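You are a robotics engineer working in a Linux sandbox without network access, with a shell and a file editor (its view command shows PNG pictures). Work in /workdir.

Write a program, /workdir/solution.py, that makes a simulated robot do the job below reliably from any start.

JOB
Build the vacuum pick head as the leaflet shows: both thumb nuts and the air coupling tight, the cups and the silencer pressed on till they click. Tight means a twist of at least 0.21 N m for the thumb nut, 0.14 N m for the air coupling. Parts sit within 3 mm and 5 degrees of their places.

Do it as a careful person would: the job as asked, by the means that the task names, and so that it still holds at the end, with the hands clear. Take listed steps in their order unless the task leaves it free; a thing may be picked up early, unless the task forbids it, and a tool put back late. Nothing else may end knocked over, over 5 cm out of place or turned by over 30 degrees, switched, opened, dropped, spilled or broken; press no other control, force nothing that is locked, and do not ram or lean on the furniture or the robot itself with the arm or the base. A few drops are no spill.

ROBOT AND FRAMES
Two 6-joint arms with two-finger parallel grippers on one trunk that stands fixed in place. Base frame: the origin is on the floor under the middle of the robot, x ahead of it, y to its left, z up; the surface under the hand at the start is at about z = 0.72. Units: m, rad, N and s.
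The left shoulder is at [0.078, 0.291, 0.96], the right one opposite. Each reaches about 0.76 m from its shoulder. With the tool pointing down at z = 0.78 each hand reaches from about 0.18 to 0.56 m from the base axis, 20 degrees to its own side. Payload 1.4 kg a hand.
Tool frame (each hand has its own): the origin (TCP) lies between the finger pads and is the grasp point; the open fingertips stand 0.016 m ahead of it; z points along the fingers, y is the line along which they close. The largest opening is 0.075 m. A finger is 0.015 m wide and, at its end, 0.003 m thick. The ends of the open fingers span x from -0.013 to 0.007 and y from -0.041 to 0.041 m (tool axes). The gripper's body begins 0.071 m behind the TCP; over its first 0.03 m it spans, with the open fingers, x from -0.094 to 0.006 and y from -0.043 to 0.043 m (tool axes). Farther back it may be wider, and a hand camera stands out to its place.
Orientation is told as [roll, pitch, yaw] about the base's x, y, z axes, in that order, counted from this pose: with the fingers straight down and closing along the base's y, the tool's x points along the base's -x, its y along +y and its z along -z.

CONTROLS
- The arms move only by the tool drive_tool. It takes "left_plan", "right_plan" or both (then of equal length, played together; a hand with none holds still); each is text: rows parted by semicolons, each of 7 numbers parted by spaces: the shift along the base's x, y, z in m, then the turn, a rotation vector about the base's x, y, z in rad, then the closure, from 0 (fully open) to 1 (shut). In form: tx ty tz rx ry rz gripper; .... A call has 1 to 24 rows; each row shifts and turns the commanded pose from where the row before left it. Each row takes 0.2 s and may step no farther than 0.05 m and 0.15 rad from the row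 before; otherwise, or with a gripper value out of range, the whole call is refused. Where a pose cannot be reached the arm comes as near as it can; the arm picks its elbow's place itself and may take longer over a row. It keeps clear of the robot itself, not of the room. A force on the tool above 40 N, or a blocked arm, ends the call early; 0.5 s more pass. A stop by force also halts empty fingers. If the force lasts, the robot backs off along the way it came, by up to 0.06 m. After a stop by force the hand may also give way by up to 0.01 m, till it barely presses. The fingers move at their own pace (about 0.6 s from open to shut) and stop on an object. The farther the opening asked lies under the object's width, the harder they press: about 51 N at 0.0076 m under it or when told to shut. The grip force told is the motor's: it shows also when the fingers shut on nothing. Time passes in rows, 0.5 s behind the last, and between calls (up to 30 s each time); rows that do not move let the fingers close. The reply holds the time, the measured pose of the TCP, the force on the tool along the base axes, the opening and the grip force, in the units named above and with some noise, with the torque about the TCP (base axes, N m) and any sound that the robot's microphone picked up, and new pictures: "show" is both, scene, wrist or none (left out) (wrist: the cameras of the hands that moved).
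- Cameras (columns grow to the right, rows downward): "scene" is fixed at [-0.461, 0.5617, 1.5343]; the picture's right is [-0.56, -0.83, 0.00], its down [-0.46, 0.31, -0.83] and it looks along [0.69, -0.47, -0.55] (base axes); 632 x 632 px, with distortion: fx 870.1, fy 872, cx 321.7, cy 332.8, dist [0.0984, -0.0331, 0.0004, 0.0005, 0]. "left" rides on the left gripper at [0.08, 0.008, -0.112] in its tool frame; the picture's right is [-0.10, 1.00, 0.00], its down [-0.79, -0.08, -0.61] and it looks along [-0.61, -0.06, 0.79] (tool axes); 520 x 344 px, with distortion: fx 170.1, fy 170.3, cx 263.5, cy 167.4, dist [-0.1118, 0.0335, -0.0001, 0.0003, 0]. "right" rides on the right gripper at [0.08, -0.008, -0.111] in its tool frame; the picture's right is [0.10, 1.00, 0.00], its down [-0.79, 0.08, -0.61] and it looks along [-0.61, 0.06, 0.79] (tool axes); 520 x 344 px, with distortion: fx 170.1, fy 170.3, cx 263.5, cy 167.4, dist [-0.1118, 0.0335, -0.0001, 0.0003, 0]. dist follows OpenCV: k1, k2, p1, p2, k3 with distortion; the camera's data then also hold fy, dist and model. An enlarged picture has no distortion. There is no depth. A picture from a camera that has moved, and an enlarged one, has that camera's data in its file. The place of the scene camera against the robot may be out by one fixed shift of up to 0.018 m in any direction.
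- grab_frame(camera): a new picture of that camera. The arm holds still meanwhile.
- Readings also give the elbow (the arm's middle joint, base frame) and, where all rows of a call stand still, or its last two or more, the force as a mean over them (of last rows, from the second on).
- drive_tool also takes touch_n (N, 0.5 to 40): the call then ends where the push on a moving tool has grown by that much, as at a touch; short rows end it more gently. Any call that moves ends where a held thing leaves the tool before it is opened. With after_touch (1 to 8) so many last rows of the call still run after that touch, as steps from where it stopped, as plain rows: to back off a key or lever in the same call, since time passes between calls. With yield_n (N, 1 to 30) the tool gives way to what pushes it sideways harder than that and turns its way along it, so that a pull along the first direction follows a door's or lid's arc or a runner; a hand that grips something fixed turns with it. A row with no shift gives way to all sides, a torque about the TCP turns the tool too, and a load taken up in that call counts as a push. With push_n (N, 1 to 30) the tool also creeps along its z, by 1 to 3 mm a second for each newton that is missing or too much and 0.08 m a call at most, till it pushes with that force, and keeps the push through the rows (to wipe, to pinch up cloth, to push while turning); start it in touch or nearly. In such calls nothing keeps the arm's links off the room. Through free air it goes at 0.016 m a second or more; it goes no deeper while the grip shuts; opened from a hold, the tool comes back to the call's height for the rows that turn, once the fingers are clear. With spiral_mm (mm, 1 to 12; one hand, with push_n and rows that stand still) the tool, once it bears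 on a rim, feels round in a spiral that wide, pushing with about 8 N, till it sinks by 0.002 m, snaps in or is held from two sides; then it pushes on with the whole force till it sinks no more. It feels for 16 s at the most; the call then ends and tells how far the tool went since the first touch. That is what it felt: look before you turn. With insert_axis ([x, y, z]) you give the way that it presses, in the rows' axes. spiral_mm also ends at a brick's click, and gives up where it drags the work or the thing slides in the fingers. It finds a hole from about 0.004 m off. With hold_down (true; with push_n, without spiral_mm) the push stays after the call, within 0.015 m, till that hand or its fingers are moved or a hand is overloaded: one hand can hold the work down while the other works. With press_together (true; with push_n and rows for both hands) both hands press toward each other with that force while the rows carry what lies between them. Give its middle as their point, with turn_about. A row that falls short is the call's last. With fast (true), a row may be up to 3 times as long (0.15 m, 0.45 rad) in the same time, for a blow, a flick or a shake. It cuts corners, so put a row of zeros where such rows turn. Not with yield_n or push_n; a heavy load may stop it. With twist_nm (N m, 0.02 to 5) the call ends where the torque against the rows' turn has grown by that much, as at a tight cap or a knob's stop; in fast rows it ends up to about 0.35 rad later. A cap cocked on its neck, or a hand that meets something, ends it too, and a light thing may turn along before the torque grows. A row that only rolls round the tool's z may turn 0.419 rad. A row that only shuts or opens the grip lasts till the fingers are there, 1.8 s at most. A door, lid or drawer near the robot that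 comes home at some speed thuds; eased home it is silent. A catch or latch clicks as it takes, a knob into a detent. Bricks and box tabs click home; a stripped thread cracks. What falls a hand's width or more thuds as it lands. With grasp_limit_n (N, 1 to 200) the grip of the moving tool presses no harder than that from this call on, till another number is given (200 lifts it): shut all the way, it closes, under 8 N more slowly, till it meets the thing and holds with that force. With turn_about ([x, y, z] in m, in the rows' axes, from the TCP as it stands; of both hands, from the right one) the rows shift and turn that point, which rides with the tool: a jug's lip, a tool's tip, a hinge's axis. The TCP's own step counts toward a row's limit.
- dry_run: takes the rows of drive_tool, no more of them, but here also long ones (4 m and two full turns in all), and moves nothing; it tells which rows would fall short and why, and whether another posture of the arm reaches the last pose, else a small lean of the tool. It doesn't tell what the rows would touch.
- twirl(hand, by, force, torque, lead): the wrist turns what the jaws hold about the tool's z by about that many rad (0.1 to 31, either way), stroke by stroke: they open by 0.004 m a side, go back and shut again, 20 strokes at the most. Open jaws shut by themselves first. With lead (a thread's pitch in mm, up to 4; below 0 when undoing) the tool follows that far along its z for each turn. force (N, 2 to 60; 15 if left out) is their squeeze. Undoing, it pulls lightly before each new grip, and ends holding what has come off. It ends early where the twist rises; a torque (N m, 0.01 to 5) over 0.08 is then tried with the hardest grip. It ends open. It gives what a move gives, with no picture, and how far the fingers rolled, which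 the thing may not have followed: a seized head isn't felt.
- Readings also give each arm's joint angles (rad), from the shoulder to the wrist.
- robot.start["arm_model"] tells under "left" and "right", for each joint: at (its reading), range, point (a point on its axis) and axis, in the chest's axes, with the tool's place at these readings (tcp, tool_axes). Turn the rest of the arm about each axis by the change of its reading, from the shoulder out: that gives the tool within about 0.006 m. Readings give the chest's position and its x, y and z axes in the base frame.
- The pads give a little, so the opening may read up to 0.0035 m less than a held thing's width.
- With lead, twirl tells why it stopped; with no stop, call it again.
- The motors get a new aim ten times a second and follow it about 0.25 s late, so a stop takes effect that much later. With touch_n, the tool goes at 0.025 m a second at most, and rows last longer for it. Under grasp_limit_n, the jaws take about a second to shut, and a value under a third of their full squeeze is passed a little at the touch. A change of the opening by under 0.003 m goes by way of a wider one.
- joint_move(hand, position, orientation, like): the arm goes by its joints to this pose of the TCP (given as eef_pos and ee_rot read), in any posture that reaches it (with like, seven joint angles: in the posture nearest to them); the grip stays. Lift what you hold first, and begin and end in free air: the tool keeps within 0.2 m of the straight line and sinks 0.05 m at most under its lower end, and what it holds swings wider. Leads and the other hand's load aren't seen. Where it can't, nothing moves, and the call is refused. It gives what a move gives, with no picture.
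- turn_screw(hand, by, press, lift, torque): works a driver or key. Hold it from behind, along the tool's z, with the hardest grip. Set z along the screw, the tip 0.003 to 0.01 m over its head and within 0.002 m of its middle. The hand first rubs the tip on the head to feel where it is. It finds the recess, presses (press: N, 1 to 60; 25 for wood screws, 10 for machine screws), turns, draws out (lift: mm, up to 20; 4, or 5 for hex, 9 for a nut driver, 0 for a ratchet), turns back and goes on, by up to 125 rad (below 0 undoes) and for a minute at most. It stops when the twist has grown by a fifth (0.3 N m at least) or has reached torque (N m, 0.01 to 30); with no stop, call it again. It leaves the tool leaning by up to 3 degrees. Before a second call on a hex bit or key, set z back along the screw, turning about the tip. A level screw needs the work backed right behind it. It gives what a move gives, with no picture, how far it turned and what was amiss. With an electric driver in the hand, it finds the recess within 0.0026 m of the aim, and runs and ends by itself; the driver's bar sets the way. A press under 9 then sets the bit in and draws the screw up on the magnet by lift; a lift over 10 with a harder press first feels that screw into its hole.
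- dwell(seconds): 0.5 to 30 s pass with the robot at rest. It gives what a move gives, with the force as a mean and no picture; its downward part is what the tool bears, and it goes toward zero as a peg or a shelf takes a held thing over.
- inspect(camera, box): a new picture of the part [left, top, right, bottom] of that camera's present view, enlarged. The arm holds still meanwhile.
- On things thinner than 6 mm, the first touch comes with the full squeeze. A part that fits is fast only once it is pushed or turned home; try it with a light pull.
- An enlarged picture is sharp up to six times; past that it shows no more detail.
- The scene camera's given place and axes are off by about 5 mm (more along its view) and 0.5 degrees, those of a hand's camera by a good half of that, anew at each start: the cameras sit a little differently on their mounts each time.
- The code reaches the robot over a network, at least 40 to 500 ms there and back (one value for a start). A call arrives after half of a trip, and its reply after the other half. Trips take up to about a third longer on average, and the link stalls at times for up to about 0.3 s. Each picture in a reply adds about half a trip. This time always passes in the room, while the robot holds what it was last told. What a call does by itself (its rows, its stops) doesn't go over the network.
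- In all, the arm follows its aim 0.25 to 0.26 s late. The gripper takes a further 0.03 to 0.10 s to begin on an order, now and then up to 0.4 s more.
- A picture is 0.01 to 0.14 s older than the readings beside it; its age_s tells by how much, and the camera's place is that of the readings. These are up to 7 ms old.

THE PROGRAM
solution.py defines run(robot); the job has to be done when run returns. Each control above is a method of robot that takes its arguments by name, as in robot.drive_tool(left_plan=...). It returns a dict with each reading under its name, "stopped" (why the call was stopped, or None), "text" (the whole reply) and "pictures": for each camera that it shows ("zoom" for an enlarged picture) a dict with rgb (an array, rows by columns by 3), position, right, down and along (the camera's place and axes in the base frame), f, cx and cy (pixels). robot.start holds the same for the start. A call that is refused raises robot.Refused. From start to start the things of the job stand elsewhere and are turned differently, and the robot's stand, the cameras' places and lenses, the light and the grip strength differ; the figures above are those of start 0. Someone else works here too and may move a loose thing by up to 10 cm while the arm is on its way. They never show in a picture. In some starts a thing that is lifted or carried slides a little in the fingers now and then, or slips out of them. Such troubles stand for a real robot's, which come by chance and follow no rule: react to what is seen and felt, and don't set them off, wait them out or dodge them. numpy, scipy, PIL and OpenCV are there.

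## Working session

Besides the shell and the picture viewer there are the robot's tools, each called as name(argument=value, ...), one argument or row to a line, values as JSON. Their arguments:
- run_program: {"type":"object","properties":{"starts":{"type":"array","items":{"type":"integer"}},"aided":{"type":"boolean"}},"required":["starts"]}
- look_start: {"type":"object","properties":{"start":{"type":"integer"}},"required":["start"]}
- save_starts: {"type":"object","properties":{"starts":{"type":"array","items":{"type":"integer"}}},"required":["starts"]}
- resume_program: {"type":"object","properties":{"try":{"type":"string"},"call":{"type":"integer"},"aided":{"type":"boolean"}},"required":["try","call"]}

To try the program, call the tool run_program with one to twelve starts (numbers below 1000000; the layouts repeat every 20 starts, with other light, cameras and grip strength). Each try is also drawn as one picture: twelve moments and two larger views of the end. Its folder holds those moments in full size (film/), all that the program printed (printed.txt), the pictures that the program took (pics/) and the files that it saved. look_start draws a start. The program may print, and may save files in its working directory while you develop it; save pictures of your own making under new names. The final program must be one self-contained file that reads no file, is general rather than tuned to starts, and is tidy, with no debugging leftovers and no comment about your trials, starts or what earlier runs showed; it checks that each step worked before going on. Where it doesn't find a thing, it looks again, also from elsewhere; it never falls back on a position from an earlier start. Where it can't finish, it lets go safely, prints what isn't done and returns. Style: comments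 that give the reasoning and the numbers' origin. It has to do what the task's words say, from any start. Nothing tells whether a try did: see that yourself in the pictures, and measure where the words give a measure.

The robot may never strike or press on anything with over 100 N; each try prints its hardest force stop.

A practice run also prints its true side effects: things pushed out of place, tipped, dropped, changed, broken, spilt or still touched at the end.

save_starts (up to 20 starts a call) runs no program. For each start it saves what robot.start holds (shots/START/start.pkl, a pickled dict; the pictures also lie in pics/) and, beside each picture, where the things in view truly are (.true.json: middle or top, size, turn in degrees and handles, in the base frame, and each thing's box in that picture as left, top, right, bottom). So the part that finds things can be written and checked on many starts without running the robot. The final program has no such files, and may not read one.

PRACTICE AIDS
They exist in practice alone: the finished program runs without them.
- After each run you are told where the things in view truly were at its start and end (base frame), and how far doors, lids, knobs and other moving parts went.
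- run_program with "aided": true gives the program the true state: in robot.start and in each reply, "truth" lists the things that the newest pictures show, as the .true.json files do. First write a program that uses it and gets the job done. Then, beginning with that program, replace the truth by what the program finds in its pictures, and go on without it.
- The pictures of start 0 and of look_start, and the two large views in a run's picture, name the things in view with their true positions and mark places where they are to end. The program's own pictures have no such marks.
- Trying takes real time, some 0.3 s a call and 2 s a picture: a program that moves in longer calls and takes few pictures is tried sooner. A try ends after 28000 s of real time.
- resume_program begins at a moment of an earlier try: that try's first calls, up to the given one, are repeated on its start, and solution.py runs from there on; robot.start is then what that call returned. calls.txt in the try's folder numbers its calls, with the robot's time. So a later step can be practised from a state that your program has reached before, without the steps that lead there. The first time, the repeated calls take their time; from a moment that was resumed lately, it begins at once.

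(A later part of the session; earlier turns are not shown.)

```bash
cd /workdir && cat src/p50*
```

```text
# ---------------------------------------------------------------- what a hand does with one part

FULL_GRIP = 200  # as a limit on the grip force, this lifts the limit
# The search reaches (pixels) of a fit from a guess that is good to some millimetres, or to one.
WIDE, NARROW = (20, 14, 10, 7, 5, 3, 2, 2), (6, 4, 3, 2, 2)


class Place:
    """Where a part belongs on the manifold, in mm: its foot is first guided at entry and ends at seat."""

    def __init__(self, shape, x, y, entry, seat):
        self.shape, self.frame = shape, pose(np.array([x, y, seat]) * MM)
        self.depth = (entry - seat) * MM
        self.thing = None  # the part, once it is there
        self.done = False

    def __str__(self):
        return f"the {self.shape.name} at {self.frame[0, 3] / MM:+.0f} mm along the manifold"


def fit_part(shot, shape, guess, cov, reaches, start=None):
    """Fits a part in a picture. The guess, the start and the result's place are frames of the room."""
    def model(frame):
        edges = unmasked(shot, frame, shape.edges(inv(frame)[:3, 3]), shot.mask)
        return edges[in_sight(carry(shot.camera @ frame, edges[:, :3]), shot.camera[:3, 3], shot.obstacles)]

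    seen = lambda frame: inv(shot.camera) @ frame
    fit = Fit(shot, seen(guess), cov, model, reaches, seen(guess if start is None else start))
    fit.place = shot.camera @ fit.frame
    return fit


def refit(shot, thing, start=None):
    """The same for a loose part. From one posture to the next the arm's own place is in doubt too."""
    return fit_part(shot, thing.shape, thing.frame, thing.doubt + spread(0.7, 0.3), WIDE, start)


def best_fit(fits):
    return max(fits, key=lambda fit: fit.share)


def sought(shot, thing):
    """The better of the fits that begin at a loose part's place, and where its colours agree best."""
    starts = [thing.frame] if thing.shape is KEEPER else [thing.frame, Survey([shot]).centred(thing.shape, thing.frame)]
    return best_fit([refit(shot, thing, start) for start in starts])


def outline_scores(shot, thing, shifts):
    """How well a part's edges agree with the picture (up to 1) after each of these shifts."""
    frame = inv(shot.camera) @ thing.frame
    edges = thing.shape.edges(inv(frame)[:3, 3])[::2]
    pixels, normals = edge_normals(shot, frame, edges)
    cell = 1.2 * MM * shot.focal / frame[2, 3]
    moves = shot.pixels(carry(inv(shot.camera), thing.frame[:3, 3] + shifts)) - shot.pixels(frame[:3, 3])
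    cells, index = np.unique((moves / cell).round(), axis=0, return_inverse=True)
    inner, outer = (shot.sample(edges[:, 9], pixels + cell * (cells[:, None] + side * normals)) for side in (-1, 1))
    rises = np.nan_to_num(outer - inner)
    rises = np.where(edges[:, 10] == 0, np.abs(rises), rises * edges[:, 10])
    return np.clip(rises / 0.1, 0, 1).mean(axis=1)[index.ravel()]


def tumbled(shots, shape, spot):
    """How a part stands or lies within 2 cm of a spot on its floor: (the share of its edges found, the part).

    Its outline is sought at many tilts and headings, and the best finds are fitted to all pictures in turn.
    """
    shifts = np.mgrid[-21:22:1.5, -21:22:1.5, -12:13:3].reshape(3, -1).T * MM
    finds = []
    for yaw, tilt in [(0, 0), (0, 180), *itertools.product(range(0, 360, 20), (30, 60, 82, 98, 120, 150))]:
        guess = Thing(shape, resting(shape, spot, leaning(yaw * DEG, tilt * DEG)))
        scores = sum(outline_scores(shot, guess, shifts) for shot in shots)
        finds.append((scores.max(), Thing(shape, shifted(guess.frame, shifts[scores.argmax()]))))
    results = []
    for _, thing in finds[:2] + sorted(finds[2:], key=lambda find: -find[0])[:12]:
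        thing.doubt = spread_about(thing.frame, pose(thing.waist), 3, 8)
        fits = []
        for shot in shots * 2:
            fits.append(refit(shot, thing))
            if fits[-1].hits:
                thing.frame, thing.doubt = fits[-1].place, fits[-1].cov
        hits, sought_for = np.sum([(fit.hits, len(fit.edges)) for fit in fits[len(shots):]], axis=0)
        # A few edges are found anywhere; and a part neither floats nor sinks into what it lies on.
        outside, top = beside(thing.hull, shots[0].obstacles + [PLATFORM])
        room = min(np.maximum(outside, thing.hull[:, 2] - top).min(), thing.hull[:, 2].min() - TABLE)
        results.append((hits / (sought_for + 40) - 30 * max(0, abs(room) - 4 * MM), thing))
    return max(results, key=lambda result: result[0])


class Crank:
    """Swings a hand about the axis of a part on its thread. at(yaw) gives the tool's pose.

    The camera's weight bends the soft wrist differently at each yaw, by up to 3 mm at the fingers.
    So the commands' lead is learnt with open jaws, in the middle of the stroke and at both ends.
    """

    def __init__(self, hand, at, yaws):
        self.hand, self.at = hand, at
        self.stations = np.linspace(*yaws, 3)
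        self.leads = np.tile(hand.lead, (3, 1))
        self.yaw = self.stations[1]
        for end in (2, 0):
            self.swing(self.stations[end], 0.12)
            self.leads[end] = hand.command - hand.joints

    def swing(self, last, step, **options):
        """Turns to that yaw in rows of that step (rad). Returns whether the twist has stopped it."""
        hand = self.hand
        lead = np.polyfit(self.stations, self.leads, 2)
        joints, path = hand.joints, [hand.command] if "opening" in options else []
        for yaw in np.linspace(self.yaw, last, int(abs(last - self.yaw) / step) + 2)[1:]:
            joints = hand.reach(self.at(yaw), joints)
            path.append(joints + np.polyval(lead, yaw))
        stopped = hand.drive(path, **options)
        self.yaw = last + gap(self.at(last), hand.pose)[5] * stopped
        return stopped

    def wind_back(self, opening):
        """Opens, and goes to the beginning of the stroke."""
        hand, target = self.hand, self.at(self.stations[0])
        self.swing(self.stations[0], 0.12, opening=opening)
        hand.lead = self.leads[0] + 0.3 * (hand.command - hand.joints - self.leads[0])
        for _ in range(3):
            if norm(gap(hand.pose, target)[:3]) > 1.5 * MM:
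                hand.correct(target)
        self.leads[0] = hand.lead

    def tighten(self, twist):
        """Turns on in small steps until the mean of three twists is that high, or the stroke ends. Returns the mean.

        On a free thread the twist reads up to 0.08 N m, and it scatters by 0.04, hence the means and margins.
        The manifold only begins to turn along at 0.55 N m.
        """
        twists = [0, 0, self.hand.twist]
        while self.yaw > self.stations[2] and np.mean(twists[-3:]) < twist:
            self.swing(self.yaw - (0.03 if twists[-1] > 0.13 else 0.06), 0.12, still=1)
            twists.append(self.hand.twist)
            SAY("tighten", self.hand.twist, (self.hand.command - self.hand.joints) * 1e3, TRUE(None, self.hand.pose))  #DBG
        return np.mean(twists[-3:]) if np.mean(twists[-3:]) >= twist else max(np.mean(twists[-8:]), min(twists[-1], 0.2))


class Fitter:
    """Works with one hand at a time, while the other one is parked."""

    def __init__(self, robot):
        self.belief = Belief()
        self.bench = Bench(self.belief)
        self.hands = [Hand(robot, side, self.belief) for side in ("right", "left")]
        self.hand = self.hands[0]

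    def use(self, hand):
        if hand is not self.hand:
            self.hand.park()
            self.hand = hand

    def nearer_hand(self, point):
        return min(self.hands, key=lambda hand: hand.distance(point))

    # ---- seeing

    def manifold_shot(self, margin, place=None):
        """A picture of the manifold, or of a place and the 13 cm of the bar next to it."""
        points = np.c_[MANIFOLD_OUTLINE, np.zeros(len(MANIFOLD_OUTLINE))] * MM
        if place and place.shape is not KEEPER:
            middle = np.clip(place.frame[0, 3] / MM, -75, 75)
            points = np.vstack([np.array([(middle + x, y, 0) for x in (-65, 65) for y in (-20, 20)]) * MM,
                                carry(place.frame, place.shape.hull + UP * place.depth)])
        shot = self.hand.look(carry(self.belief.manifold, points), margin, 4)
        if self.hand.held:
            shot.hide(carry(self.hand.load, self.hand.held.shape.hull), 5)
        return shot

    def search_manifold(self, shot, span, yaws, cell):
        """The manifold's frame in the camera's, within that span and those yaws of where it is believed."""
        plane = inv(shot.camera) @ self.belief.manifold
        edges = self.bench.assembly_edges(shot, plane)
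        if len(edges) < 50:
            return plane
        return search_plane(shot, plane, flattened(edges, inv(plane)[:3, 3]), span, yaws * DEG, cell)[1]

    def fit_manifold(self, shot, span=0.0, least=0.65, without=None):
        """Takes the manifold's place in a picture into the belief, if that least share of its edges is found."""
        start = inv(shot.camera) @ self.belief.manifold
        if span:
            start = self.search_manifold(shot, span, np.arange(-9, 10, 1.5), 1.5 * MM)
        edges = self.bench.assembly_edges(shot, start, without)
        fit = self.hand.track_manifold(shot, lambda frame: edges, (8, 5, 3, 2, 2), start)
        SHOW("man", shot, [fit], span, fit.evidence[2] * U6, bad=fit.share < 0.78)  #DBG
        if fit.share < least or fit.hits < 60:
            return False
        self.belief.update(*fit.evidence)
        shot.camera = self.hand.camera
        return True

    def follow_manifold(self, shot, without=None):
        """The same for a manifold that may have been pushed a little."""
        if not self.fit_manifold(shot, without=without):
            self.belief.jostle_manifold(8, 3)
            if not self.fit_manifold(shot, 15 * MM, without=without):
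                raise Missing("the manifold is not where it was")

    def see_load(self, cov=spread((0.5, 0.5, 0.3), 0.7)):
        """Finds how the part sits in the fingers, also after it has slid or swung between the pads."""
        hand, shape = self.hand, self.hand.held.shape
        shot = hand.look(carry(hand.load, shape.hull), 12 * MM)
        fit = fit_part(shot, shape, hand.load, cov, (10,) + NARROW)
        if fit.share < 0.75:
            slid = spread_about(hand.held.frame, pose(PAD), (4, 0.3, 4), (0.5, 10, 0.5))
            other = best_fit([
                fit_part(shot, shape, hand.load, slid, WIDE, hand.pose @ swing @ hand.held.frame @ pose(UP * slide * MM))
                for swing in (pose(PAD, turn((0, angle * DEG, 0))) @ pose(-PAD) for angle in (0, -12, 12))
                for slide in (0, -5, -10)])
            if other.share > fit.share + 0.12:  # the freer fit always finds a little more
                fit = other
        SHOW("load", shot, [fit], shape.name, step_between(hand.load, fit.place) * U6, bad=fit.share < 0.75)  #DBG
        if fit.share < 0.5:
            raise Trouble(f"the {shape.name} is not seen properly in the {hand.side} hand")
        hand.hold(shape, inv(hand.pose) @ fit.place)

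    def part_shot(self, thing, margin):
        """A picture of a loose part."""
        shot = self.hand.look(thing.hull, margin, 5)
        shot.obstacles = self.bench.blocks_near(thing)
        return shot

    def locate(self, thing):
        """Finds a loose part within 12 mm of its place. False if it had to be examined, which may change the plan."""
        shot = self.part_shot(thing, 14 * MM)
        fit = sought(shot, thing)
        SHOW("part", shot, [fit], thing.shape.name, gap(thing.frame, fit.place) * U6, bad=fit.share < 0.7 or not thing.stands)  #DBG
        if thing.shape is not KEEPER and not thing.examined:
            SAY("   upended", sought(shot, Thing(thing.shape, thing.upended())).share)  #DBG
            if fit.share < max(0.65, sought(shot, Thing(thing.shape, thing.upended())).share):
                self.examine(thing)
                return False
        if fit.share < 0.5:
            raise Missing(f"a {thing.shape.name} is not where it was")
        thing.frame, thing.doubt = fit.place, fit.cov
        return True

    def examine(self, thing):
        """Looks at a loose part from two sides. What does not prove to be that part is forgotten."""
        self.bench.loose.remove(thing)
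        self.use(self.nearer_hand(thing.waist))
        shots = [self.part_shot(thing, 28 * MM) for swing in (-45, 45) if self.hand.face(thing.waist, swing, 30, 0.2)]
        share, found = tumbled(shots, thing, self.bench.floor(thing.waist))
        for shot in shots: SHOW("lying", shot, [refit(shot, found)], thing.shape.name, share, found.waist, found.frame[:3, 2], bad=True)  #DBG
        if share > 0.55:
            found.examined = True
            self.bench.loose.append(found)

    def height_over_seat(self, place):
        """How far a part stands over its seat, as the hand's camera now sees it."""
        self.belief.jostle_manifold(0.5, 0.2)
        shot = self.manifold_shot(5 * MM, place)
        self.follow_manifold(shot, place.thing)
        seat, eye = self.belief.manifold @ place.frame, shot.camera[:3, 3]
        for other in map(self.bench.placed, self.bench.fitted):
            if place.shape is KEEPER and other.shape is not KEEPER or (
                    other.shape is not KEEPER and norm((other.waist - eye)[:2]) < norm((seat[:3, 3] - eye)[:2]) - 10 * MM):
                shot.hide(other.hull[other.hull[:, 2] > self.belief.manifold[2, 3]])
        deck = self.bench.deck(place) - place.frame[2, 3]
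        model = lambda frame: unmasked(shot, frame, above(place.shape.edges(inv(frame)[:3, 3]), deck), shot.mask)
        guess = inv(shot.camera) @ seat
        fit = best_fit([Fit(shot, guess, spread((0.3, 0.3, 10), (1, 1, 0.3)), model, (10,) + NARROW, guess @ pose(UP * height))
                        for height in np.arange(0, place.depth + 2 * MM, 3 * MM)])
        SHOW("seat", shot, [fit], place.shape.name, step_between(guess, fit.frame) * U6, bad=fit.share < 0.7)  #DBG
        if fit.share < 0.5:
            raise Missing(f"{place} is not seen there")
        return step_between(guess, fit.frame)[2]

    # ---- taking and letting go

    def hover(self, thing, target, grip):
        """Goes to where the open fingertips are 14 mm over a part. Returns the way back from the gripping pose."""
        rise = thing.hull[:, 2].max() - carry(target, TIPS)[:, 2].min() + 14 * MM
        rise = rise / math.cos(grip.roll) + math.tan(abs(grip.roll)) * grip.opening(thing.shape) / 2
        self.hand.travel(shifted(target, upward(target) * rise), opening=grip.opening(thing.shape))
        return rise

    def come_down(self, target, rise):
        self.hand.line_up(shifted(target, upward(target) * (rise - 8 * MM)), 2.5 * MM)
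        self.hand.correct(shifted(target, upward(target) * 6 * MM), stride=12 * MM)
        self.hand.line_up(target, 1.5 * MM, stride=4 * MM)

    def pick(self, thing, grip, yaw):
        """Takes a part, unless it proves to lie otherwise than was thought."""
        hand, shape = self.hand, thing.shape
        floor = self.bench.floor(thing.waist)
        rise = self.hover(thing, grip.pose(thing, yaw, floor), grip)
        if not self.locate(thing):
            return
        target = grip.pose(thing, thing.suited(yaw), floor)
        self.come_down(target, rise)
        SAY("grip", gap(hand.pose, target)[:3] * 1e3)  #DBG
        hand.grip(0, grasp_limit_n=FULL_GRIP)
        self.bench.loose.remove(thing)
        frame = inv(hand.pose) @ thing.frame
        frame[:3, 3] -= carry(frame, UP * grip.waist) * (0, 1, 0)  # the jaws have centred it
        hand.hold(shape, frame)
        hand.correct(shifted(hand.pose, UP * 25 * MM), stride=8 * MM)
        hand.move(hand.eased(shifted(hand.pose, UP * 45 * MM)))
        self.see_load(spread((0.7, 0.7, 0.5), 1.5))

    def let_go(self, top, opening):
        """Opens without sideways strain and rises till the fingertips are 15 mm over that height."""
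        hand = self.hand
        hand.relax(1)  # a slack arm may float up by 2 mm, and take the part along
        hand.held = None
        hand.grip(opening)
        rise = top + 15 * MM - carry(hand.pose, TIPS)[:, 2].min()
        if rise > 0:
            hand.move(hand.eased(shifted(hand.pose, UP * rise)), stride=12 * MM)

    def set_down(self, frame):
        """Puts the held part on the table at this frame."""
        hand, shape = self.hand, self.hand.held.shape
        at = lambda height: hand.holding(shifted(frame, UP * height * MM))
        hand.travel(at(20))
        self.see_load()
        for height in (10, 4, -2):
            hand.correct(at(height), stride=4 * MM)
        hand.press(2)
        thing = Thing(shape, hand.load)
        SAY("set down", gap(frame, hand.load) * U6)  #DBG
        self.let_go(thing.hull[:, 2].max(), 2 * shape.radius + LOOSE_MARGIN)
        # It comes to rest on its foot, its side or its head, whichever is nearest.
        tilt = round(tilt_of(thing.frame) / (90 * DEG)) * 90 * DEG
        spot = np.r_[thing.hull.mean(axis=0)[:2], carry(frame, shape.hull)[:, 2].min()]
        self.bench.loose.append(Thing(shape, resting(shape, spot, leaning(heading(thing.frame[:3, 1]) - 90 * DEG, tilt))))

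    # ---- fitting

    def occupy(self, place, height):
        """Notes that a part is in its place, that high over its seat."""
        place.thing = Thing(place.shape, place.frame @ pose(UP * height))
        self.bench.fitted.append(place.thing)

    def insert(self, place, yaw):
        """Brings the held part to its place, and lets go of it when it is in as far as it goes without turning."""
        hand, shape = self.hand, place.shape

        def entry(height=0):
            seat = Thing(shape, self.belief.manifold @ place.frame)
            return flat_pose(*(seat.frame[:3, 3] + UP * (place.depth + height * MM)), seat.suited(yaw))

        lift = 8 if shape is KEEPER else 0  # the stems' barbs stand that much over the shoulders that guide it
        hand.travel(hand.holding(entry(18 + lift)))
        for _ in range(3):
            self.see_load()
            self.follow_manifold(self.manifold_shot(5 * MM, place))
            far = norm(gap(hand.load, entry())[:2]) > 8 * MM
            hand.line_up(hand.holding(entry((18 if far else 10) + lift)), 2 * MM)
            if not far:
                break
        hand.heard = ""
        hand.correct(hand.holding(entry(5 + lift)), stride=4 * MM)
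        if shape is COUPLING:
            self.feel_in(self.feel_rim(entry()), 1.7 * MM)
        else:
            self.feel_in(entry(), {NUT: 2.2, KEEPER: 5}.get(shape, 3.2) * MM)
        if shape not in TIGHT:
            self.push_home(place, shifted(entry(), -UP * place.depth))
        self.occupy(place, place.depth - 3 * MM if shape in TIGHT else 0)
        self.let_go(self.bench.placed(place.thing).hull[:, 2].max() + lift * 3 * MM, 2 * shape.grip_radius + CLOSE_MARGIN)

    def feel_rim(self, entry):
        """The entry at the height at which the held part stands on the manifold's block, 12 mm beside its hole.

        A thread lets a part in by only 3.4 mm, and the pictures tell that height to no better than 2 mm.
        """
        hand, beside_hole = self.hand, shifted(entry, self.belief.manifold[:3, 0] * 12 * MM)
        hand.correct(hand.holding(shifted(beside_hole, UP * 3 * MM)))
        hand.sink(shifted(beside_hole, -UP * 3.5 * MM))
        hand.press(3)
        SAY("rim", gap(entry, hand.load) * U6)  #DBG
        # The error is partly one of distance from the camera, so about half of it shows sideways too.
        sight = unit((entry - hand.camera)[:3, 3] * (1, 1, 0))
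        return shifted(entry, gap(entry, hand.load)[2] * (UP - 0.45 * sight))

    def feel_in(self, entry, depth):
        """Lowers the held part until it is that deep under the entry.

        The holes forgive about 1 mm, and are seen to about as much. Where the part stays on the rim,
        the hole is not; it is then lifted and tried where the hole now most likely is.
        """
        spots = np.moveaxis(np.mgrid[-20:21, -20:21, 0:1][..., 0], 0, 2) * 0.25 * MM
        chance = np.exp(-0.5 * (norm(spots, axis=2) / (1.4 * MM)) ** 2)
        for _ in range(12):
            aim = shifted(entry, spots.reshape(-1, 3)[cv2.GaussianBlur(chance, (0, 0), 3).argmax()])
            self.hand.line_up(self.hand.holding(shifted(aim, UP * 2.5 * MM)), 1.2 * MM, stride=4 * MM)
            trace = [gap(entry, aim) * U6, gap(entry, self.hand.load) * U6]  #DBG
            for rest in self.nudges(aim, depth):
                trace.append(gap(entry, rest) * U6)  #DBG
                way = gap(entry, rest)[:3]
                if -way[2] > depth:
                    SAY("in", _, " ".join("(%.1f %.1f %.1f|%.1f)" % tuple(w[[0, 1, 2, 5]]) for w in trace))  #DBG
                    return
                chance *= 1 - 0.5 * np.exp(-(norm((spots - way)[..., :2], axis=2) / MM) ** 4)
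            SAY("not in", " ".join("(%.1f %.1f %.1f|%.1f)" % tuple(w[[0, 1, 2, 5]]) for w in trace))  #DBG
        raise Trouble(f"the {self.hand.held.shape.name} does not go in")

    def nudges(self, aim, depth):
        """Sets the held part down with about 4 N, and yields its frame after that and after each nudge.

        Friction holds it off the aim, so the command is moved farther and farther until it slides there.
        """
        hand, offset, spin = self.hand, np.zeros(3), 0
        for count in range(4):
            hand.sink(pose(aim[:3, 3] + offset - UP * (depth + 1.5 * MM), turn(UP * spin) @ aim[:3, :3]), min(count, 2))
            if count and 1.2 * MM < gap(hand.load, aim)[2] < depth:
                hand.press(2 + 2 * count)  # it may be in already, and only rub on the wall
                hand.press(3)  # the hand bends by up to 0.3 mm for each newton, which would pass for depth
            yield hand.load
            miss = gap(hand.load, aim)
            way = miss[:3] * (1, 1, 0)
            offset += unit(way) * np.clip(1.3 * norm(way), 1.2 * MM, 3 * MM)  # more would drag the manifold along
            spin += miss[5]

    def push_home(self, place, seat):
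        """Pushes ever harder until the part is down, and has clicked if it is one that clicks."""
        hand = self.hand
        hand.correct(hand.holding(shifted(seat, -UP * 3 * MM)), stride=5 * MM)
        for force in (4, 8, 14, 22):
            hand.press(force)
            SAY("pressed", force, gap(seat, hand.load) * U6, hand.heard)  #DBG
            if "snap" in hand.heard if place.shape in CLICKING else gap(seat, hand.load)[2] < 2 * MM:
                return
        if gap(seat, hand.load)[2] > place.depth / 2:
            raise Trouble(f"{place} does not go home")

    def screw(self, place, grip, yaws):
        """Runs a part down its thread in strokes from the first of the yaws to the last, and tightens it."""
        hand, shape, thing = self.hand, place.shape, place.thing
        stroke = PITCH * (yaws[0] - yaws[1]) / (2 * math.pi)
        at = lambda yaw: grip.pose(self.bench.placed(thing), yaw)
        rise = self.hover(self.bench.placed(thing), at(np.mean(yaws)), grip)
        height = self.height_over_seat(place)
        thing.frame = place.frame @ pose(UP * height)
        self.come_down(at(np.mean(yaws)), rise)
        crank, snug = Crank(hand, at, yaws), False
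        while height > -2.5 * MM:  # the fingers lose up to a tenth of a stroke
            crank.wind_back(grip.opening(shape))
            SAY("stroke", height * 1e3, gap(at(yaws[0]), hand.pose) * U6, TRUE(shape, hand.pose))  #DBG
            hand.grip(0, grasp_limit_n=FULL_GRIP)
            if hand.opening < 1.6 * shape.grip_radius:
                raise Missing(f"{place} is not between the fingers")
            # The stop on the twist comes late, so the strokes that may meet the seat are slow.
            snug = snug or crank.swing(yaws[1], 0.12 if height > stroke + 0.5 * MM else 0.06, twist_nm=0.1)
            SAY("   end", snug, hand.twist, (crank.yaw - yaws[1]) / DEG, gap(at(crank.yaw), hand.pose) * U6, TRUE(shape, hand.pose))  #DBG
            if snug or hand.twist > 0.15:
                twist = crank.tighten(TIGHT[shape] + 0.14)
                if twist > TIGHT[shape] + 0.09:  # a weak grip may slip before the full margin
                    thing.frame = place.frame
                    return self.let_go(self.bench.placed(thing).hull[:, 2].max(), grip.opening(shape))
                snug = twist > 0.12
            height -= stroke
            thing.frame = place.frame @ pose(UP * max(height, 0))
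        raise Trouble(f"{place} does not get tight")

    def pull(self, stud, grip, yaw, way):
        """Drags the manifold by one of its studs."""
        hand = self.hand
        rise = self.hover(self.bench.placed(stud), grip.pose(self.bench.placed(stud), yaw), grip)
        self.follow_manifold(self.manifold_shot(5 * MM))
        target = grip.pose(self.bench.placed(stud), yaw)
        self.come_down(target, rise)
        hand.grip(0, grasp_limit_n=FULL_GRIP)
        # The soft arm trails by about 12 mm under the manifold's friction.
        hand.drive(np.array(hand.route([shifted(target, way + unit(way) * 12 * MM)], 6 * MM)) + hand.lead, still=1)
        # The bar turns about a point near its other stud.
        along, across, _ = gap(target, hand.pose)[:3] @ self.belief.manifold[:3, :3]
        self.belief.place_manifold(self.belief.manifold @ flat_pose(along, 0.45 * across, 0, 0.55 * across / stud.frame[0, 3]), 8, 3)
        SAY("pulled", way * 1e3, gap(target, hand.pose) * U6)  #DBG
        self.let_go(self.bench.placed(stud).hull[:, 2].max(), grip.opening(STUD))
        self.follow_manifold(self.manifold_shot(15 * MM))
```

```bash
cd /workdir && cat src/p55* src/p60* dev/dbg.py
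```

```text
# ---------------------------------------------------------------- the job

LEANS = np.arange(0, 41, 8) * DEG  # a lean gains about 4 mm of reach for each degree
EASY_REACH = 0.555  # m from an arm's axis, at which a place needs about 24 degrees of lean
# A lying part is taken with the tool leant toward its foot, as far as the table lets the camera down.
# Leant back by the rest of a right angle, the tool then holds it upright.
RAISING_LEANS = np.array([46, 40]) * DEG
ROLLS = np.array([0, -10, 10, -20, 20, -28, 28]) * DEG
SURVEY_SPOTS = {"left": [(0.37, 0.27), (0.58, 0.27), (0.37, 0)], "right": [(0.37, -0.27), (0.58, -0.27), (0.53, 0)]}
SURVEY_BOX = [153, 10, 373, 156]  # the part of the view above the fingers


class Job(Fitter):
    """Decides what is done next, and by which hand."""

    def __init__(self, robot):
        super().__init__(robot)
        self.steps = [[Place(STEM, x, 0, 0, -20) for x in HOLES],  # in the leaflet's order
                      [Place(KEEPER, 0, 0, 26, 4)],
                      [Place(NUT, x, 0, 24, 12) for x in STUDS],
                      [Place(CUP, x, 0, 34, 26) for x in HOLES],
                      [Place(COUPLING, *AIR_IN, 0, -8.8)],
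                      [Place(SILENCER, *EXHAUST, 0, -12)]]
        self.places = sum(self.steps, [])
        self.surveys = 0
        self.origin = None  # where the manifold was found

    def seat(self, place):
        """A part as it would stand in the room at that place."""
        return Thing(place.shape, self.belief.manifold @ place.frame)

    # ---- finding out where everything is

    def prepare(self):
        for hand in self.hands:
            hand.park()
        self.belief.place_manifold(flat_pose(0.5, 0, 0, 0), 50, 10)  # the middle of what the hands reach
        for hand in self.hands:
            self.use(hand)
            hand.calibrate_eye()
            if hand is self.hands[0]:
                self.find_manifold()
            self.persist(self.calibrate_arm)
        self.survey()
        self.origin = self.belief.manifold

    def find_manifold(self):
        """Searches 17 cm round the manifold's believed place, from several sides if need be."""
        believed = self.belief.manifold
        for swing, tilt in ((0, 25), (35, 30), (-35, 30), (0, 45)):
            if self.hand.face(believed[:3, 3], swing, tilt, 0.34):
                shot = self.manifold_shot(0.1)
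                found = self.search_manifold(shot, 0.17, np.arange(-180, 180, 5), 2.5 * MM)
                self.belief.place_manifold(shot.camera @ found, 50, 10)
                if self.fit_manifold(self.manifold_shot(0.04), 0.03, least=0.75):
                    return
                self.belief.place_manifold(believed, 50, 10)
        raise Trouble("the manifold is not found")

    def calibrate_arm(self):
        """Looks at the manifold from postures like those of the work, which shows how the joints are off."""
        hand, seen = self.hand, 0
        for along, swing, tilt, distance in ((0, 0, 25, 0.3), (0.07, 0, 30, 0.25), (0.07, 50, 25, 0.23),
                                             (0, -45, 40, 0.23), (-0.05, 10, 50, 0.23)):
            manifold = self.belief.manifold
            point = manifold[:3, 3] + manifold[:3, 0] * np.sign(manifold[1, 0]) * hand.sign * along
            if hand.face(point, swing, tilt, distance):
                span = 0.015 if seen else 0.05
                seen += self.fit_manifold(self.manifold_shot(span + 0.01), span, least=0.75)
        if seen < 3:
            raise Trouble(f"the {hand.side} hand does not see the manifold")

    def survey(self):
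        """Takes stock of the loose parts, each time from other sides."""
        swings = [(-40, 40), (-15, 60), (-60, 15)][self.surveys % 3]
        self.surveys += 1
        shots = []
        for hand in sorted(self.hands, key=lambda hand: hand is not self.hand):
            self.use(hand)
            for spot in SURVEY_SPOTS[hand.side]:
                shots += [hand.picture(SURVEY_BOX) for swing in swings if hand.face(np.r_[spot, TRAY_TOP], swing, 30, 0.36)]
                swings = swings[::-1]
        KEEP_SURVEY(self, shots)  #DBG
        wanted = {step[0].shape: sum(not place.thing for place in step) for step in self.steps}
        self.bench.take_stock(Survey(shots), wanted)
        for thing in [thing for thing in self.bench.loose if not thing.stands]:
            self.examine(thing)
        STOCK(self); STATE(self, "survey")  #DBG

    # ---- planning

    def ways_to_take(self, place, margin, rolls):
        """Yields (cost, hand, part, grip, yaw) for the ways to take a part for this place.

        Best is a grip that also suits the place. Otherwise the part will be set down and taken anew,
        which costs 10 each time.
        """
        shape, seat = place.shape, self.seat(place)
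        things = [thing for thing in self.bench.loose if thing.shape is shape]
        on_manifold = [thing for thing in things if self.bench.floor(thing.waist) > TABLE + 30 * MM]
        things = on_manifold or things  # those are in the way
        for hand, lean, end in itertools.product(self.hands, LEANS, seat.yaws() or [None]):
            # The long plate is not swung round on its way.
            yaws = lambda thing: [thing.suited(end)] if shape is KEEPER else []
            putting = self.bench.gripping(hand, seat, Grip(lean, CLOSE_MARGIN), yaws(seat))[0]
            for thing in things:
                for waist, roll in itertools.product(shape.waists if thing.lies else [shape.waist], rolls if thing.lies else [0]):
                    grip = Grip(lean, margin, waist, roll)
                    cost, yaw = self.bench.gripping(hand, thing, grip, yaws(thing))
                    cost += 2 * (lean + abs(roll)) + 2 * hand.distance(thing.waist) + 0.5 * (waist != shape.waist)
                    yield cost + (min(putting, 10) if thing.stands else 20 if thing.lies else 30), hand, thing, grip, yaw
        for hand, lean, thing in itertools.product(self.hands, RAISING_LEANS, things):
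            if not thing.stands:
                grip = Grip(lean, margin, shape.waist)
                cost, yaw = self.bench.gripping(hand, thing, grip, thing.yaws()[:1])
                yield cost - 2 * lean + (12 if thing.lies else 22), hand, thing, grip, yaw

    def take(self, place):
        """Picks up a part for this place; with less margin, or rolled aside, only if nothing else will do."""
        for margin, rolls in ((LOOSE_MARGIN, [0]), (CLOSE_MARGIN, ROLLS)):
            cost, hand, *way = min(self.ways_to_take(place, margin, rolls), key=lambda way: way[0], default=(math.inf, None))
            if cost < math.inf:
                SAY("plan", str(place), hand.side, cost, way[0].waist, way[0].frame[:3, 2], way[2] / DEG, "lean", way[1].lean / DEG, way[1].margin * 1e3, way[1].waist * 1e3, "roll", way[1].roll / DEG)  #DBG
                self.use(hand)
                return self.pick(*way)
        raise Missing(f"no {place.shape.name} is found within reach")

    def fetch(self, place):
        """Gets a part into a hand that can bring it to the place. Returns the tool's yaw for that."""
        for _ in range(8):
            if not self.hand.held:
                self.take(place)
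            if self.hand.held:
                hand, seat = self.hand, self.seat(place)
                yaws = seat.yaws() and [seat.suited(heading(hand.load[:3, 0]))]
                _, yaw = self.bench.stance(hand, lambda yaw: hand.holding(flat_pose(*seat.frame[:3, 3], yaw)),
                                           2 * place.shape.grip_radius + CLOSE_MARGIN, yaws=yaws, least=-0.02)
                if yaw is not None:
                    return yaw
                self.lay_aside(self.nearer_hand(seat.waist))
        raise Trouble(f"no grip suits {place}")

    def lay_aside(self, taker):
        """Sets the held part down for that hand to take, as nearly upright as the grip allows."""
        hand, shape = self.hand, self.hand.held.shape
        for frame in self.rests(taker):
            opening = 2 * shape.radius + LOOSE_MARGIN
            if self.bench.stance(hand, lambda _: hand.holding(frame), opening, yaws=[heading(frame[:3, 1]) - 90 * DEG])[0] < 3:
                return self.set_down(frame)
        raise Trouble(f"there is no place to set the {shape.name} down")

    def rests(self, taker):
        """Yields frames at which the held part could be let go, the best first."""
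        hand, shape = self.hand, self.hand.held.shape
        if shape is KEEPER:
            home = self.bench.keeper_home
            yield flat_pose(*home.frame[:3, 3], home.suited(heading(hand.load[:3, 0])))
            return
        spots = self.bench.free_spots(shape.radius + 20 * MM)
        spots = spots[np.minimum(hand.distance(spots), taker.distance(spots)) > 0.24]
        spots = spots[np.argsort(np.maximum(hand.distance(spots), taker.distance(spots)))][:60]
        held_at = tilt_of(DOWN @ hand.held.frame[:3, :3])  # its tilt under an upright tool
        for tilt in np.r_[np.unique([0, shape.sway / 2, shape.sway]), np.array([90, 100, 180]) * DEG] * np.sign(held_at):
            if abs(tilt - held_at) > 55 * DEG:
                continue  # leant that far, the hand is sure to meet the table
            lying = 60 * DEG < abs(tilt) < 120 * DEG
            for swing, spot in itertools.product(sorted(np.arange(-160, 181, 20) * DEG, key=abs), spots[::1 + lying]):
                yaw = hand.bearing(spot) + swing + math.pi * (lying and tilt < 0)  # a lying part's foot goes ahead
                thing = Thing(shape, resting(shape, spot, leaning(yaw, tilt)))
                raising = lambda: self.bench.gripping(hand, thing, Grip(RAISING_LEANS[0], waist=shape.waist), thing.yaws()[:1])[0]
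                # Turned far it cannot be raised, but it is out of the hand and can be turned farther.
                if abs(tilt) < 60 * DEG or abs(swing) > 90 * DEG or raising() < 1.5:
                    yield hand.clear_of_table(thing.frame)

    def stroke_for(self, place):
        """The hand, the grip and the two yaws of the longest stroke that turns a part at its place."""
        seat, blocks = self.seat(place), self.bench.blocks(place.thing)
        points = hand_points(2 * place.shape.grip_radius + SWING_MARGIN)
        strokes = []
        for hand in self.hands:
            swings = np.arange(100, -101, -10)
            yaws = hand.bearing(seat.waist) + swings * DEG
            for lean in LEANS:
                grip = Grip(lean, SWING_MARGIN)
                targets = [grip.pose(seat, yaw) for yaw in yaws]
                room = [self.bench.clearance(carry(target, points), blocks) if hand.slack_at(target) > 0.06 else 0
                        for target in targets]
                for first in range(len(yaws)):
                    for last in range(first + 3, min(first + 15, len(yaws))):
                        least = min(room[first:last + 1])
                        if least > 0.5 * MM:
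                            # Long, centred on the arm's direction, upright, and 3 mm clear of all else.
                            worth = (swings[first] - swings[last] - 0.1 * abs(swings[first] + swings[last])
                                     - 2 * lean / DEG - 15 * max(0, 3 - least / MM))
                            strokes.append((worth, hand, grip, yaws[[first, last]]))
        if not strokes:
            raise Trouble(f"no hand can turn {place}")
        return max(strokes, key=lambda stroke: stroke[0])[1:]

    # ---- working

    def work(self):
        self.prepare()
        self.persist(self.draw_near)
        for step in self.steps:
            # The farthest place first: it needs the most lean, which the nearest part allows best.
            hand = min(self.hands, key=lambda hand: sum(
                hand.distance(thing.waist) for thing in self.bench.loose if thing.shape is step[0].shape))
            for place in sorted(step, key=lambda place: -hand.distance(self.seat(place).waist)):
                self.persist(lambda: self.fill(place), place)

    def persist(self, action, place=None):
        """Tries an action up to six times, and takes stock anew between the tries."""
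        for attempt in range(6):
            try:
                if attempt:
                    self.recover(place)
                return action()
            except Trouble as trouble:
                print(f"Not yet: {trouble}.")
                SAY("TROUBLE", trouble); STATE(self, trouble)  #DBG
        raise Trouble("six tries in a row have failed")

    def draw_near(self):
        """Drags the manifold toward the arms if its places need much lean, by well under 5 cm and 30 degrees."""
        seats = np.array([place.frame[:3, 3] for place in self.places])
        blocks = self.bench.surroundings()

        def cost(shift, spin):
            frame = shifted(self.origin, (-shift, 0, 0)) @ flat_pose(0, 0, 0, spin)
            farthest = np.min([hand.distance(carry(frame, seats)) for hand in self.hands], axis=0).max()
            blocked = beside(carry(frame, MANIFOLD_EDGES[:, :3]), blocks)[0].min() < 12 * MM
            return max(farthest, EASY_REACH) + 0.25 * shift + 0.02 * abs(spin) + blocked * (shift > 0), frame

        goal = min([cost(0, 0)] + [cost(shift * MM, spin * DEG) for shift in (24, 32, 40) for spin in range(-15, 16, 5)],
                   key=lambda choice: choice[0])[1]
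        for _ in range(4):
            way_of = lambda stud: ((goal - self.belief.manifold) @ stud.frame)[:3, 3]
            stud = max(self.bench.fitted, key=lambda stud: norm(way_of(stud)))
            if norm(way_of(stud)) < 12 * MM:
                return
            stances = [(*self.bench.gripping(hand, self.bench.placed(stud), Grip(lean), without=stud), lean, hand)
                       for hand in self.hands for lean in LEANS]
            _, yaw, lean, hand = min(stances, key=lambda stance: stance[0] + 2 * stance[2])
            if yaw is None:
                return
            self.use(hand)
            self.pull(stud, Grip(lean), yaw, way_of(stud))

    def fill(self, place):
        if not place.thing:
            self.insert(place, self.fetch(place))
        if place.shape in TIGHT:
            hand, grip, yaws = self.stroke_for(place)
            SAY("strokes", hand.side, grip.lean / DEG, (yaws - hand.bearing(self.seat(place).waist)) / DEG)  #DBG
            self.use(hand)
            self.screw(place, grip, yaws)
        height = self.height_over_seat(place)
        if height > (1.4 if place.shape in TIGHT else 2.2) * MM:  # the measure scatters by 0.3 mm, and 0.5 on the cups
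            raise Trouble(f"{place} stands {height / MM:.0f} mm too high")
        place.done = True
        DONE(self, place, height)  #DBG

    def back_off(self):
        """Takes the hand straight up out of whatever it was doing."""
        hand = self.hand
        hand.relax()
        if not hand.held:
            hand.grip(min(FULL_OPENING, hand.opening + CLOSE_MARGIN))
        if hand.pose[2, 3] < TRAVEL_HEIGHT - 0.03:
            hand.move(hand.eased(shifted(hand.pose, UP * 45 * MM)), stride=12 * MM)

    def recover(self, place):
        """Finds out afresh how things stand."""
        self.back_off()
        self.find_manifold()
        if place and not self.hand.held and not self.review(place):
            self.survey()

    def review(self, place):
        """Whether a part is seen at this place. One that is not down there counts as loose again."""
        seat = self.seat(place)
        self.use(self.nearer_hand(seat.waist))
        self.hand.face(seat.waist, 0, 45, 0.2)
        if place.thing:
            self.bench.fitted.remove(place.thing)
            place.thing = None
        try:
            height = self.height_over_seat(place)
        except Missing:
            return False
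        if height < (place.depth - 2 * MM if place.shape in TIGHT else 2 * MM):
            self.occupy(place, height)
        else:
            self.bench.loose.append(Thing(place.shape, shifted(self.seat(place).frame, UP * height)))
        return True

    def leave(self):
        """Puts down what is still held, and takes the hands clear."""
        self.back_off()
        if self.hand.held:
            self.lay_aside(self.hand)
        self.hand.park()
def run(robot):
    job = Job(robot)
    START(job, robot)  #DBG
    for stage in (job.work, job.leave):
        try:
            stage()
        except (Trouble, robot.Refused) as trouble:
            print(f"Stopped: {trouble}.")
        except Exception: import traceback; print(traceback.format_exc()[-1500:])  #DBG
    left = [str(place) for place in job.places if not place.done]
    print("Not done: " + "; ".join(left) + "." if left else "The pick head is built.")
    SAVE()  #DBG
import pickle as _pk, os as _os, time as _time
np.set_printoptions(suppress=True, precision=2, linewidth=200)
U6 = np.r_[[1e3] * 3, [1 / DEG] * 3]
_LOG = []; _SHOTS = []; _TRUTH = [None]; _CLOCK = [0.]; _TRACE = []; VERBOSE = [0]; _G = {}; _T0 = _time.process_time()
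def _fmt(x): return '%.2f' % x if isinstance(x, (float, np.floating)) else np.array2string(x, precision=3 if np.abs(x).max() < .9 else 1) if isinstance(x, np.ndarray) else str(x)
def SAY(*a):
    _TRACE.append('[%d %.0fs] ' % (len(_LOG), _CLOCK[0]) + ' '.join(_fmt(x) for x in a))
    if _G.get('echo'): print(_TRACE[-1])
def LOG(arm, name, arguments, reply):
    r = {k: v for k, v in reply.items() if k not in ('pictures', 'text', 'truth')}
    if reply.get('truth'): _TRUTH[0] = reply['truth']
    _CLOCK[0] = reply.get('clock', _CLOCK[0])
    _LOG.append(dict(side=arm.side, name=name, args=arguments, reply=r, q=arm.joints.copy(), cmd=arm.command.copy(), mean=arm.belief.mean.copy()))
    t = [l for l in reply['text'].split('\n') if not l.startswith(('clock', 'left_', 'right_', 'chest', 'truth', 'left joints', 'right joints'))]
    if name != 'inspect' and (reply['stopped'] or t): SAY('REPLY', arm.side, reply['stopped'], ' | '.join(t)[:300])
def SHOW(tag, shot, fits=(), *a, bad=False):
    SAY(tag, ' '.join('%d/%.2f' % (f.hits, f.share) for f in fits), *a, 'PIC' if bad else '')
    if tag in ('load', 'part', 'seat', 'man', 'lying') and _G.get('keep', 1):
        KEEP(tag, what=a[0], rgb=cv2.imencode('.jpg', shot.rgb, [cv2.IMWRITE_JPEG_QUALITY, 95])[1], f=shot.focal, c=shot.centre, mask=cv2.imencode('.png', shot.mask)[1], tint=shot.tint, camera=shot.camera,
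             frame=fits[0].frame, guess=fits[0].guess, prior=fits[0].prior, share=fits[0].share, fitted=[(t.shape.name, t.frame) for t in _G['job'].bench.fitted])
    if not (bad or VERBOSE[0]): return
    im = cv2.resize(shot.rgb, None, fx=2, fy=2, interpolation=cv2.INTER_CUBIC)
    c = cv2.findContours(shot.mask, cv2.RETR_LIST, cv2.CHAIN_APPROX_NONE)[0]
    cv2.drawContours(im, [x * 2 for x in c], -1, (255, 255, 0), 1)
    for f in fits:
        if hasattr(f, 'pixels'):
            for q, g in zip(f.pixels, f.good): cv2.circle(im, tuple(int(round(x)) for x in (q + .5) * 2 - .5), 1, (0, 255, 0) if g else (255, 0, 255), -1)
    name = 'v%04d_%s' % (len(_LOG), tag); cv2.putText(im, name, (5, 22), 0, .8, (255, 255, 255), 2)
    cv2.imwrite(name + '.jpg', im[..., ::-1], [cv2.IMWRITE_JPEG_QUALITY, 80])
def KEEP(tag, **k): _SHOTS.append(dict(tag=tag, n=len(_LOG), **k))
def KEEP_SURVEY(job, shots):
    for s in shots: KEEP('survey%d' % job.surveys, rgb=cv2.imencode('.jpg', s.rgb, [cv2.IMWRITE_JPEG_QUALITY, 95])[1], f=s.focal, c=s.centre, mask=cv2.imencode('.png', s.mask)[1], tint=s.tint, camera=s.camera, mean=job.belief.mean.copy(), fitted=[(t.shape.name, t.frame) for t in job.bench.fitted])
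def STOCK(job):
    L = job.bench.loose
    SAY('stock', ' '.join('%s:%d' % (n, sum(t.shape.name == n for t in L)) for n in ('stem', 'keeper', 'nut', 'cup', 'coupling', 'silencer')), 'least %.2f' % min([getattr(t, 'score', 1) for t in L] + [1]), 'lying', [(t.shape.name, t.waist.round(3), t.frame[:3, 2].round(2)) for t in L if not t.stands])
def TRUE(shape, frame, r=.03):
    return [t['centre'] + [t['yaw'], t['tilt']] for t in _TRUTH[0] or [] if (shape.name if shape else 'nut') in t['name'] and norm(np.array(t['centre'][:2]) - frame[:2, 3]) < r][:2]
def DONE(job, place, height):
    m = [t['centre'][:2] + [t['yaw']] for t in _TRUTH[0] or [] if 'manifold' in t['name']]
    SAY('DONE', str(place), height * 1e3, m)
def START(job, robot): _G['job'] = job
def SAVE():
    SAY('cpu', _time.process_time() - _T0)
    open('trace.txt', 'w').write('\n'.join(_TRACE) + '\n')
    _pk.dump(_LOG, open('log.pkl', 'wb'))
    if _SHOTS: _pk.dump(_SHOTS, open('kept.pkl', 'wb'))
def STATE(job, why):
    th = lambda t: t and (t.shape.name, t.frame, t.doubt)
    b = job.bench
    KEEP('state', why=str(why), mean=job.belief.mean.copy(), cov=job.belief.cov.copy(), loose=[th(t) for t in b.loose], fitted=[th(t) for t in b.fitted], trays=b.trays, rest=b.keeper_rest,
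         walls=b.walls.astype('f4'), inland=b.inland.astype('f4'), hand=job.hands.index(job.hand), hands=[(h.eye, h.joints, th(h.held)) for h in job.hands], places=[p.thing and b.fitted.index(p.thing) for p in job.places])
```

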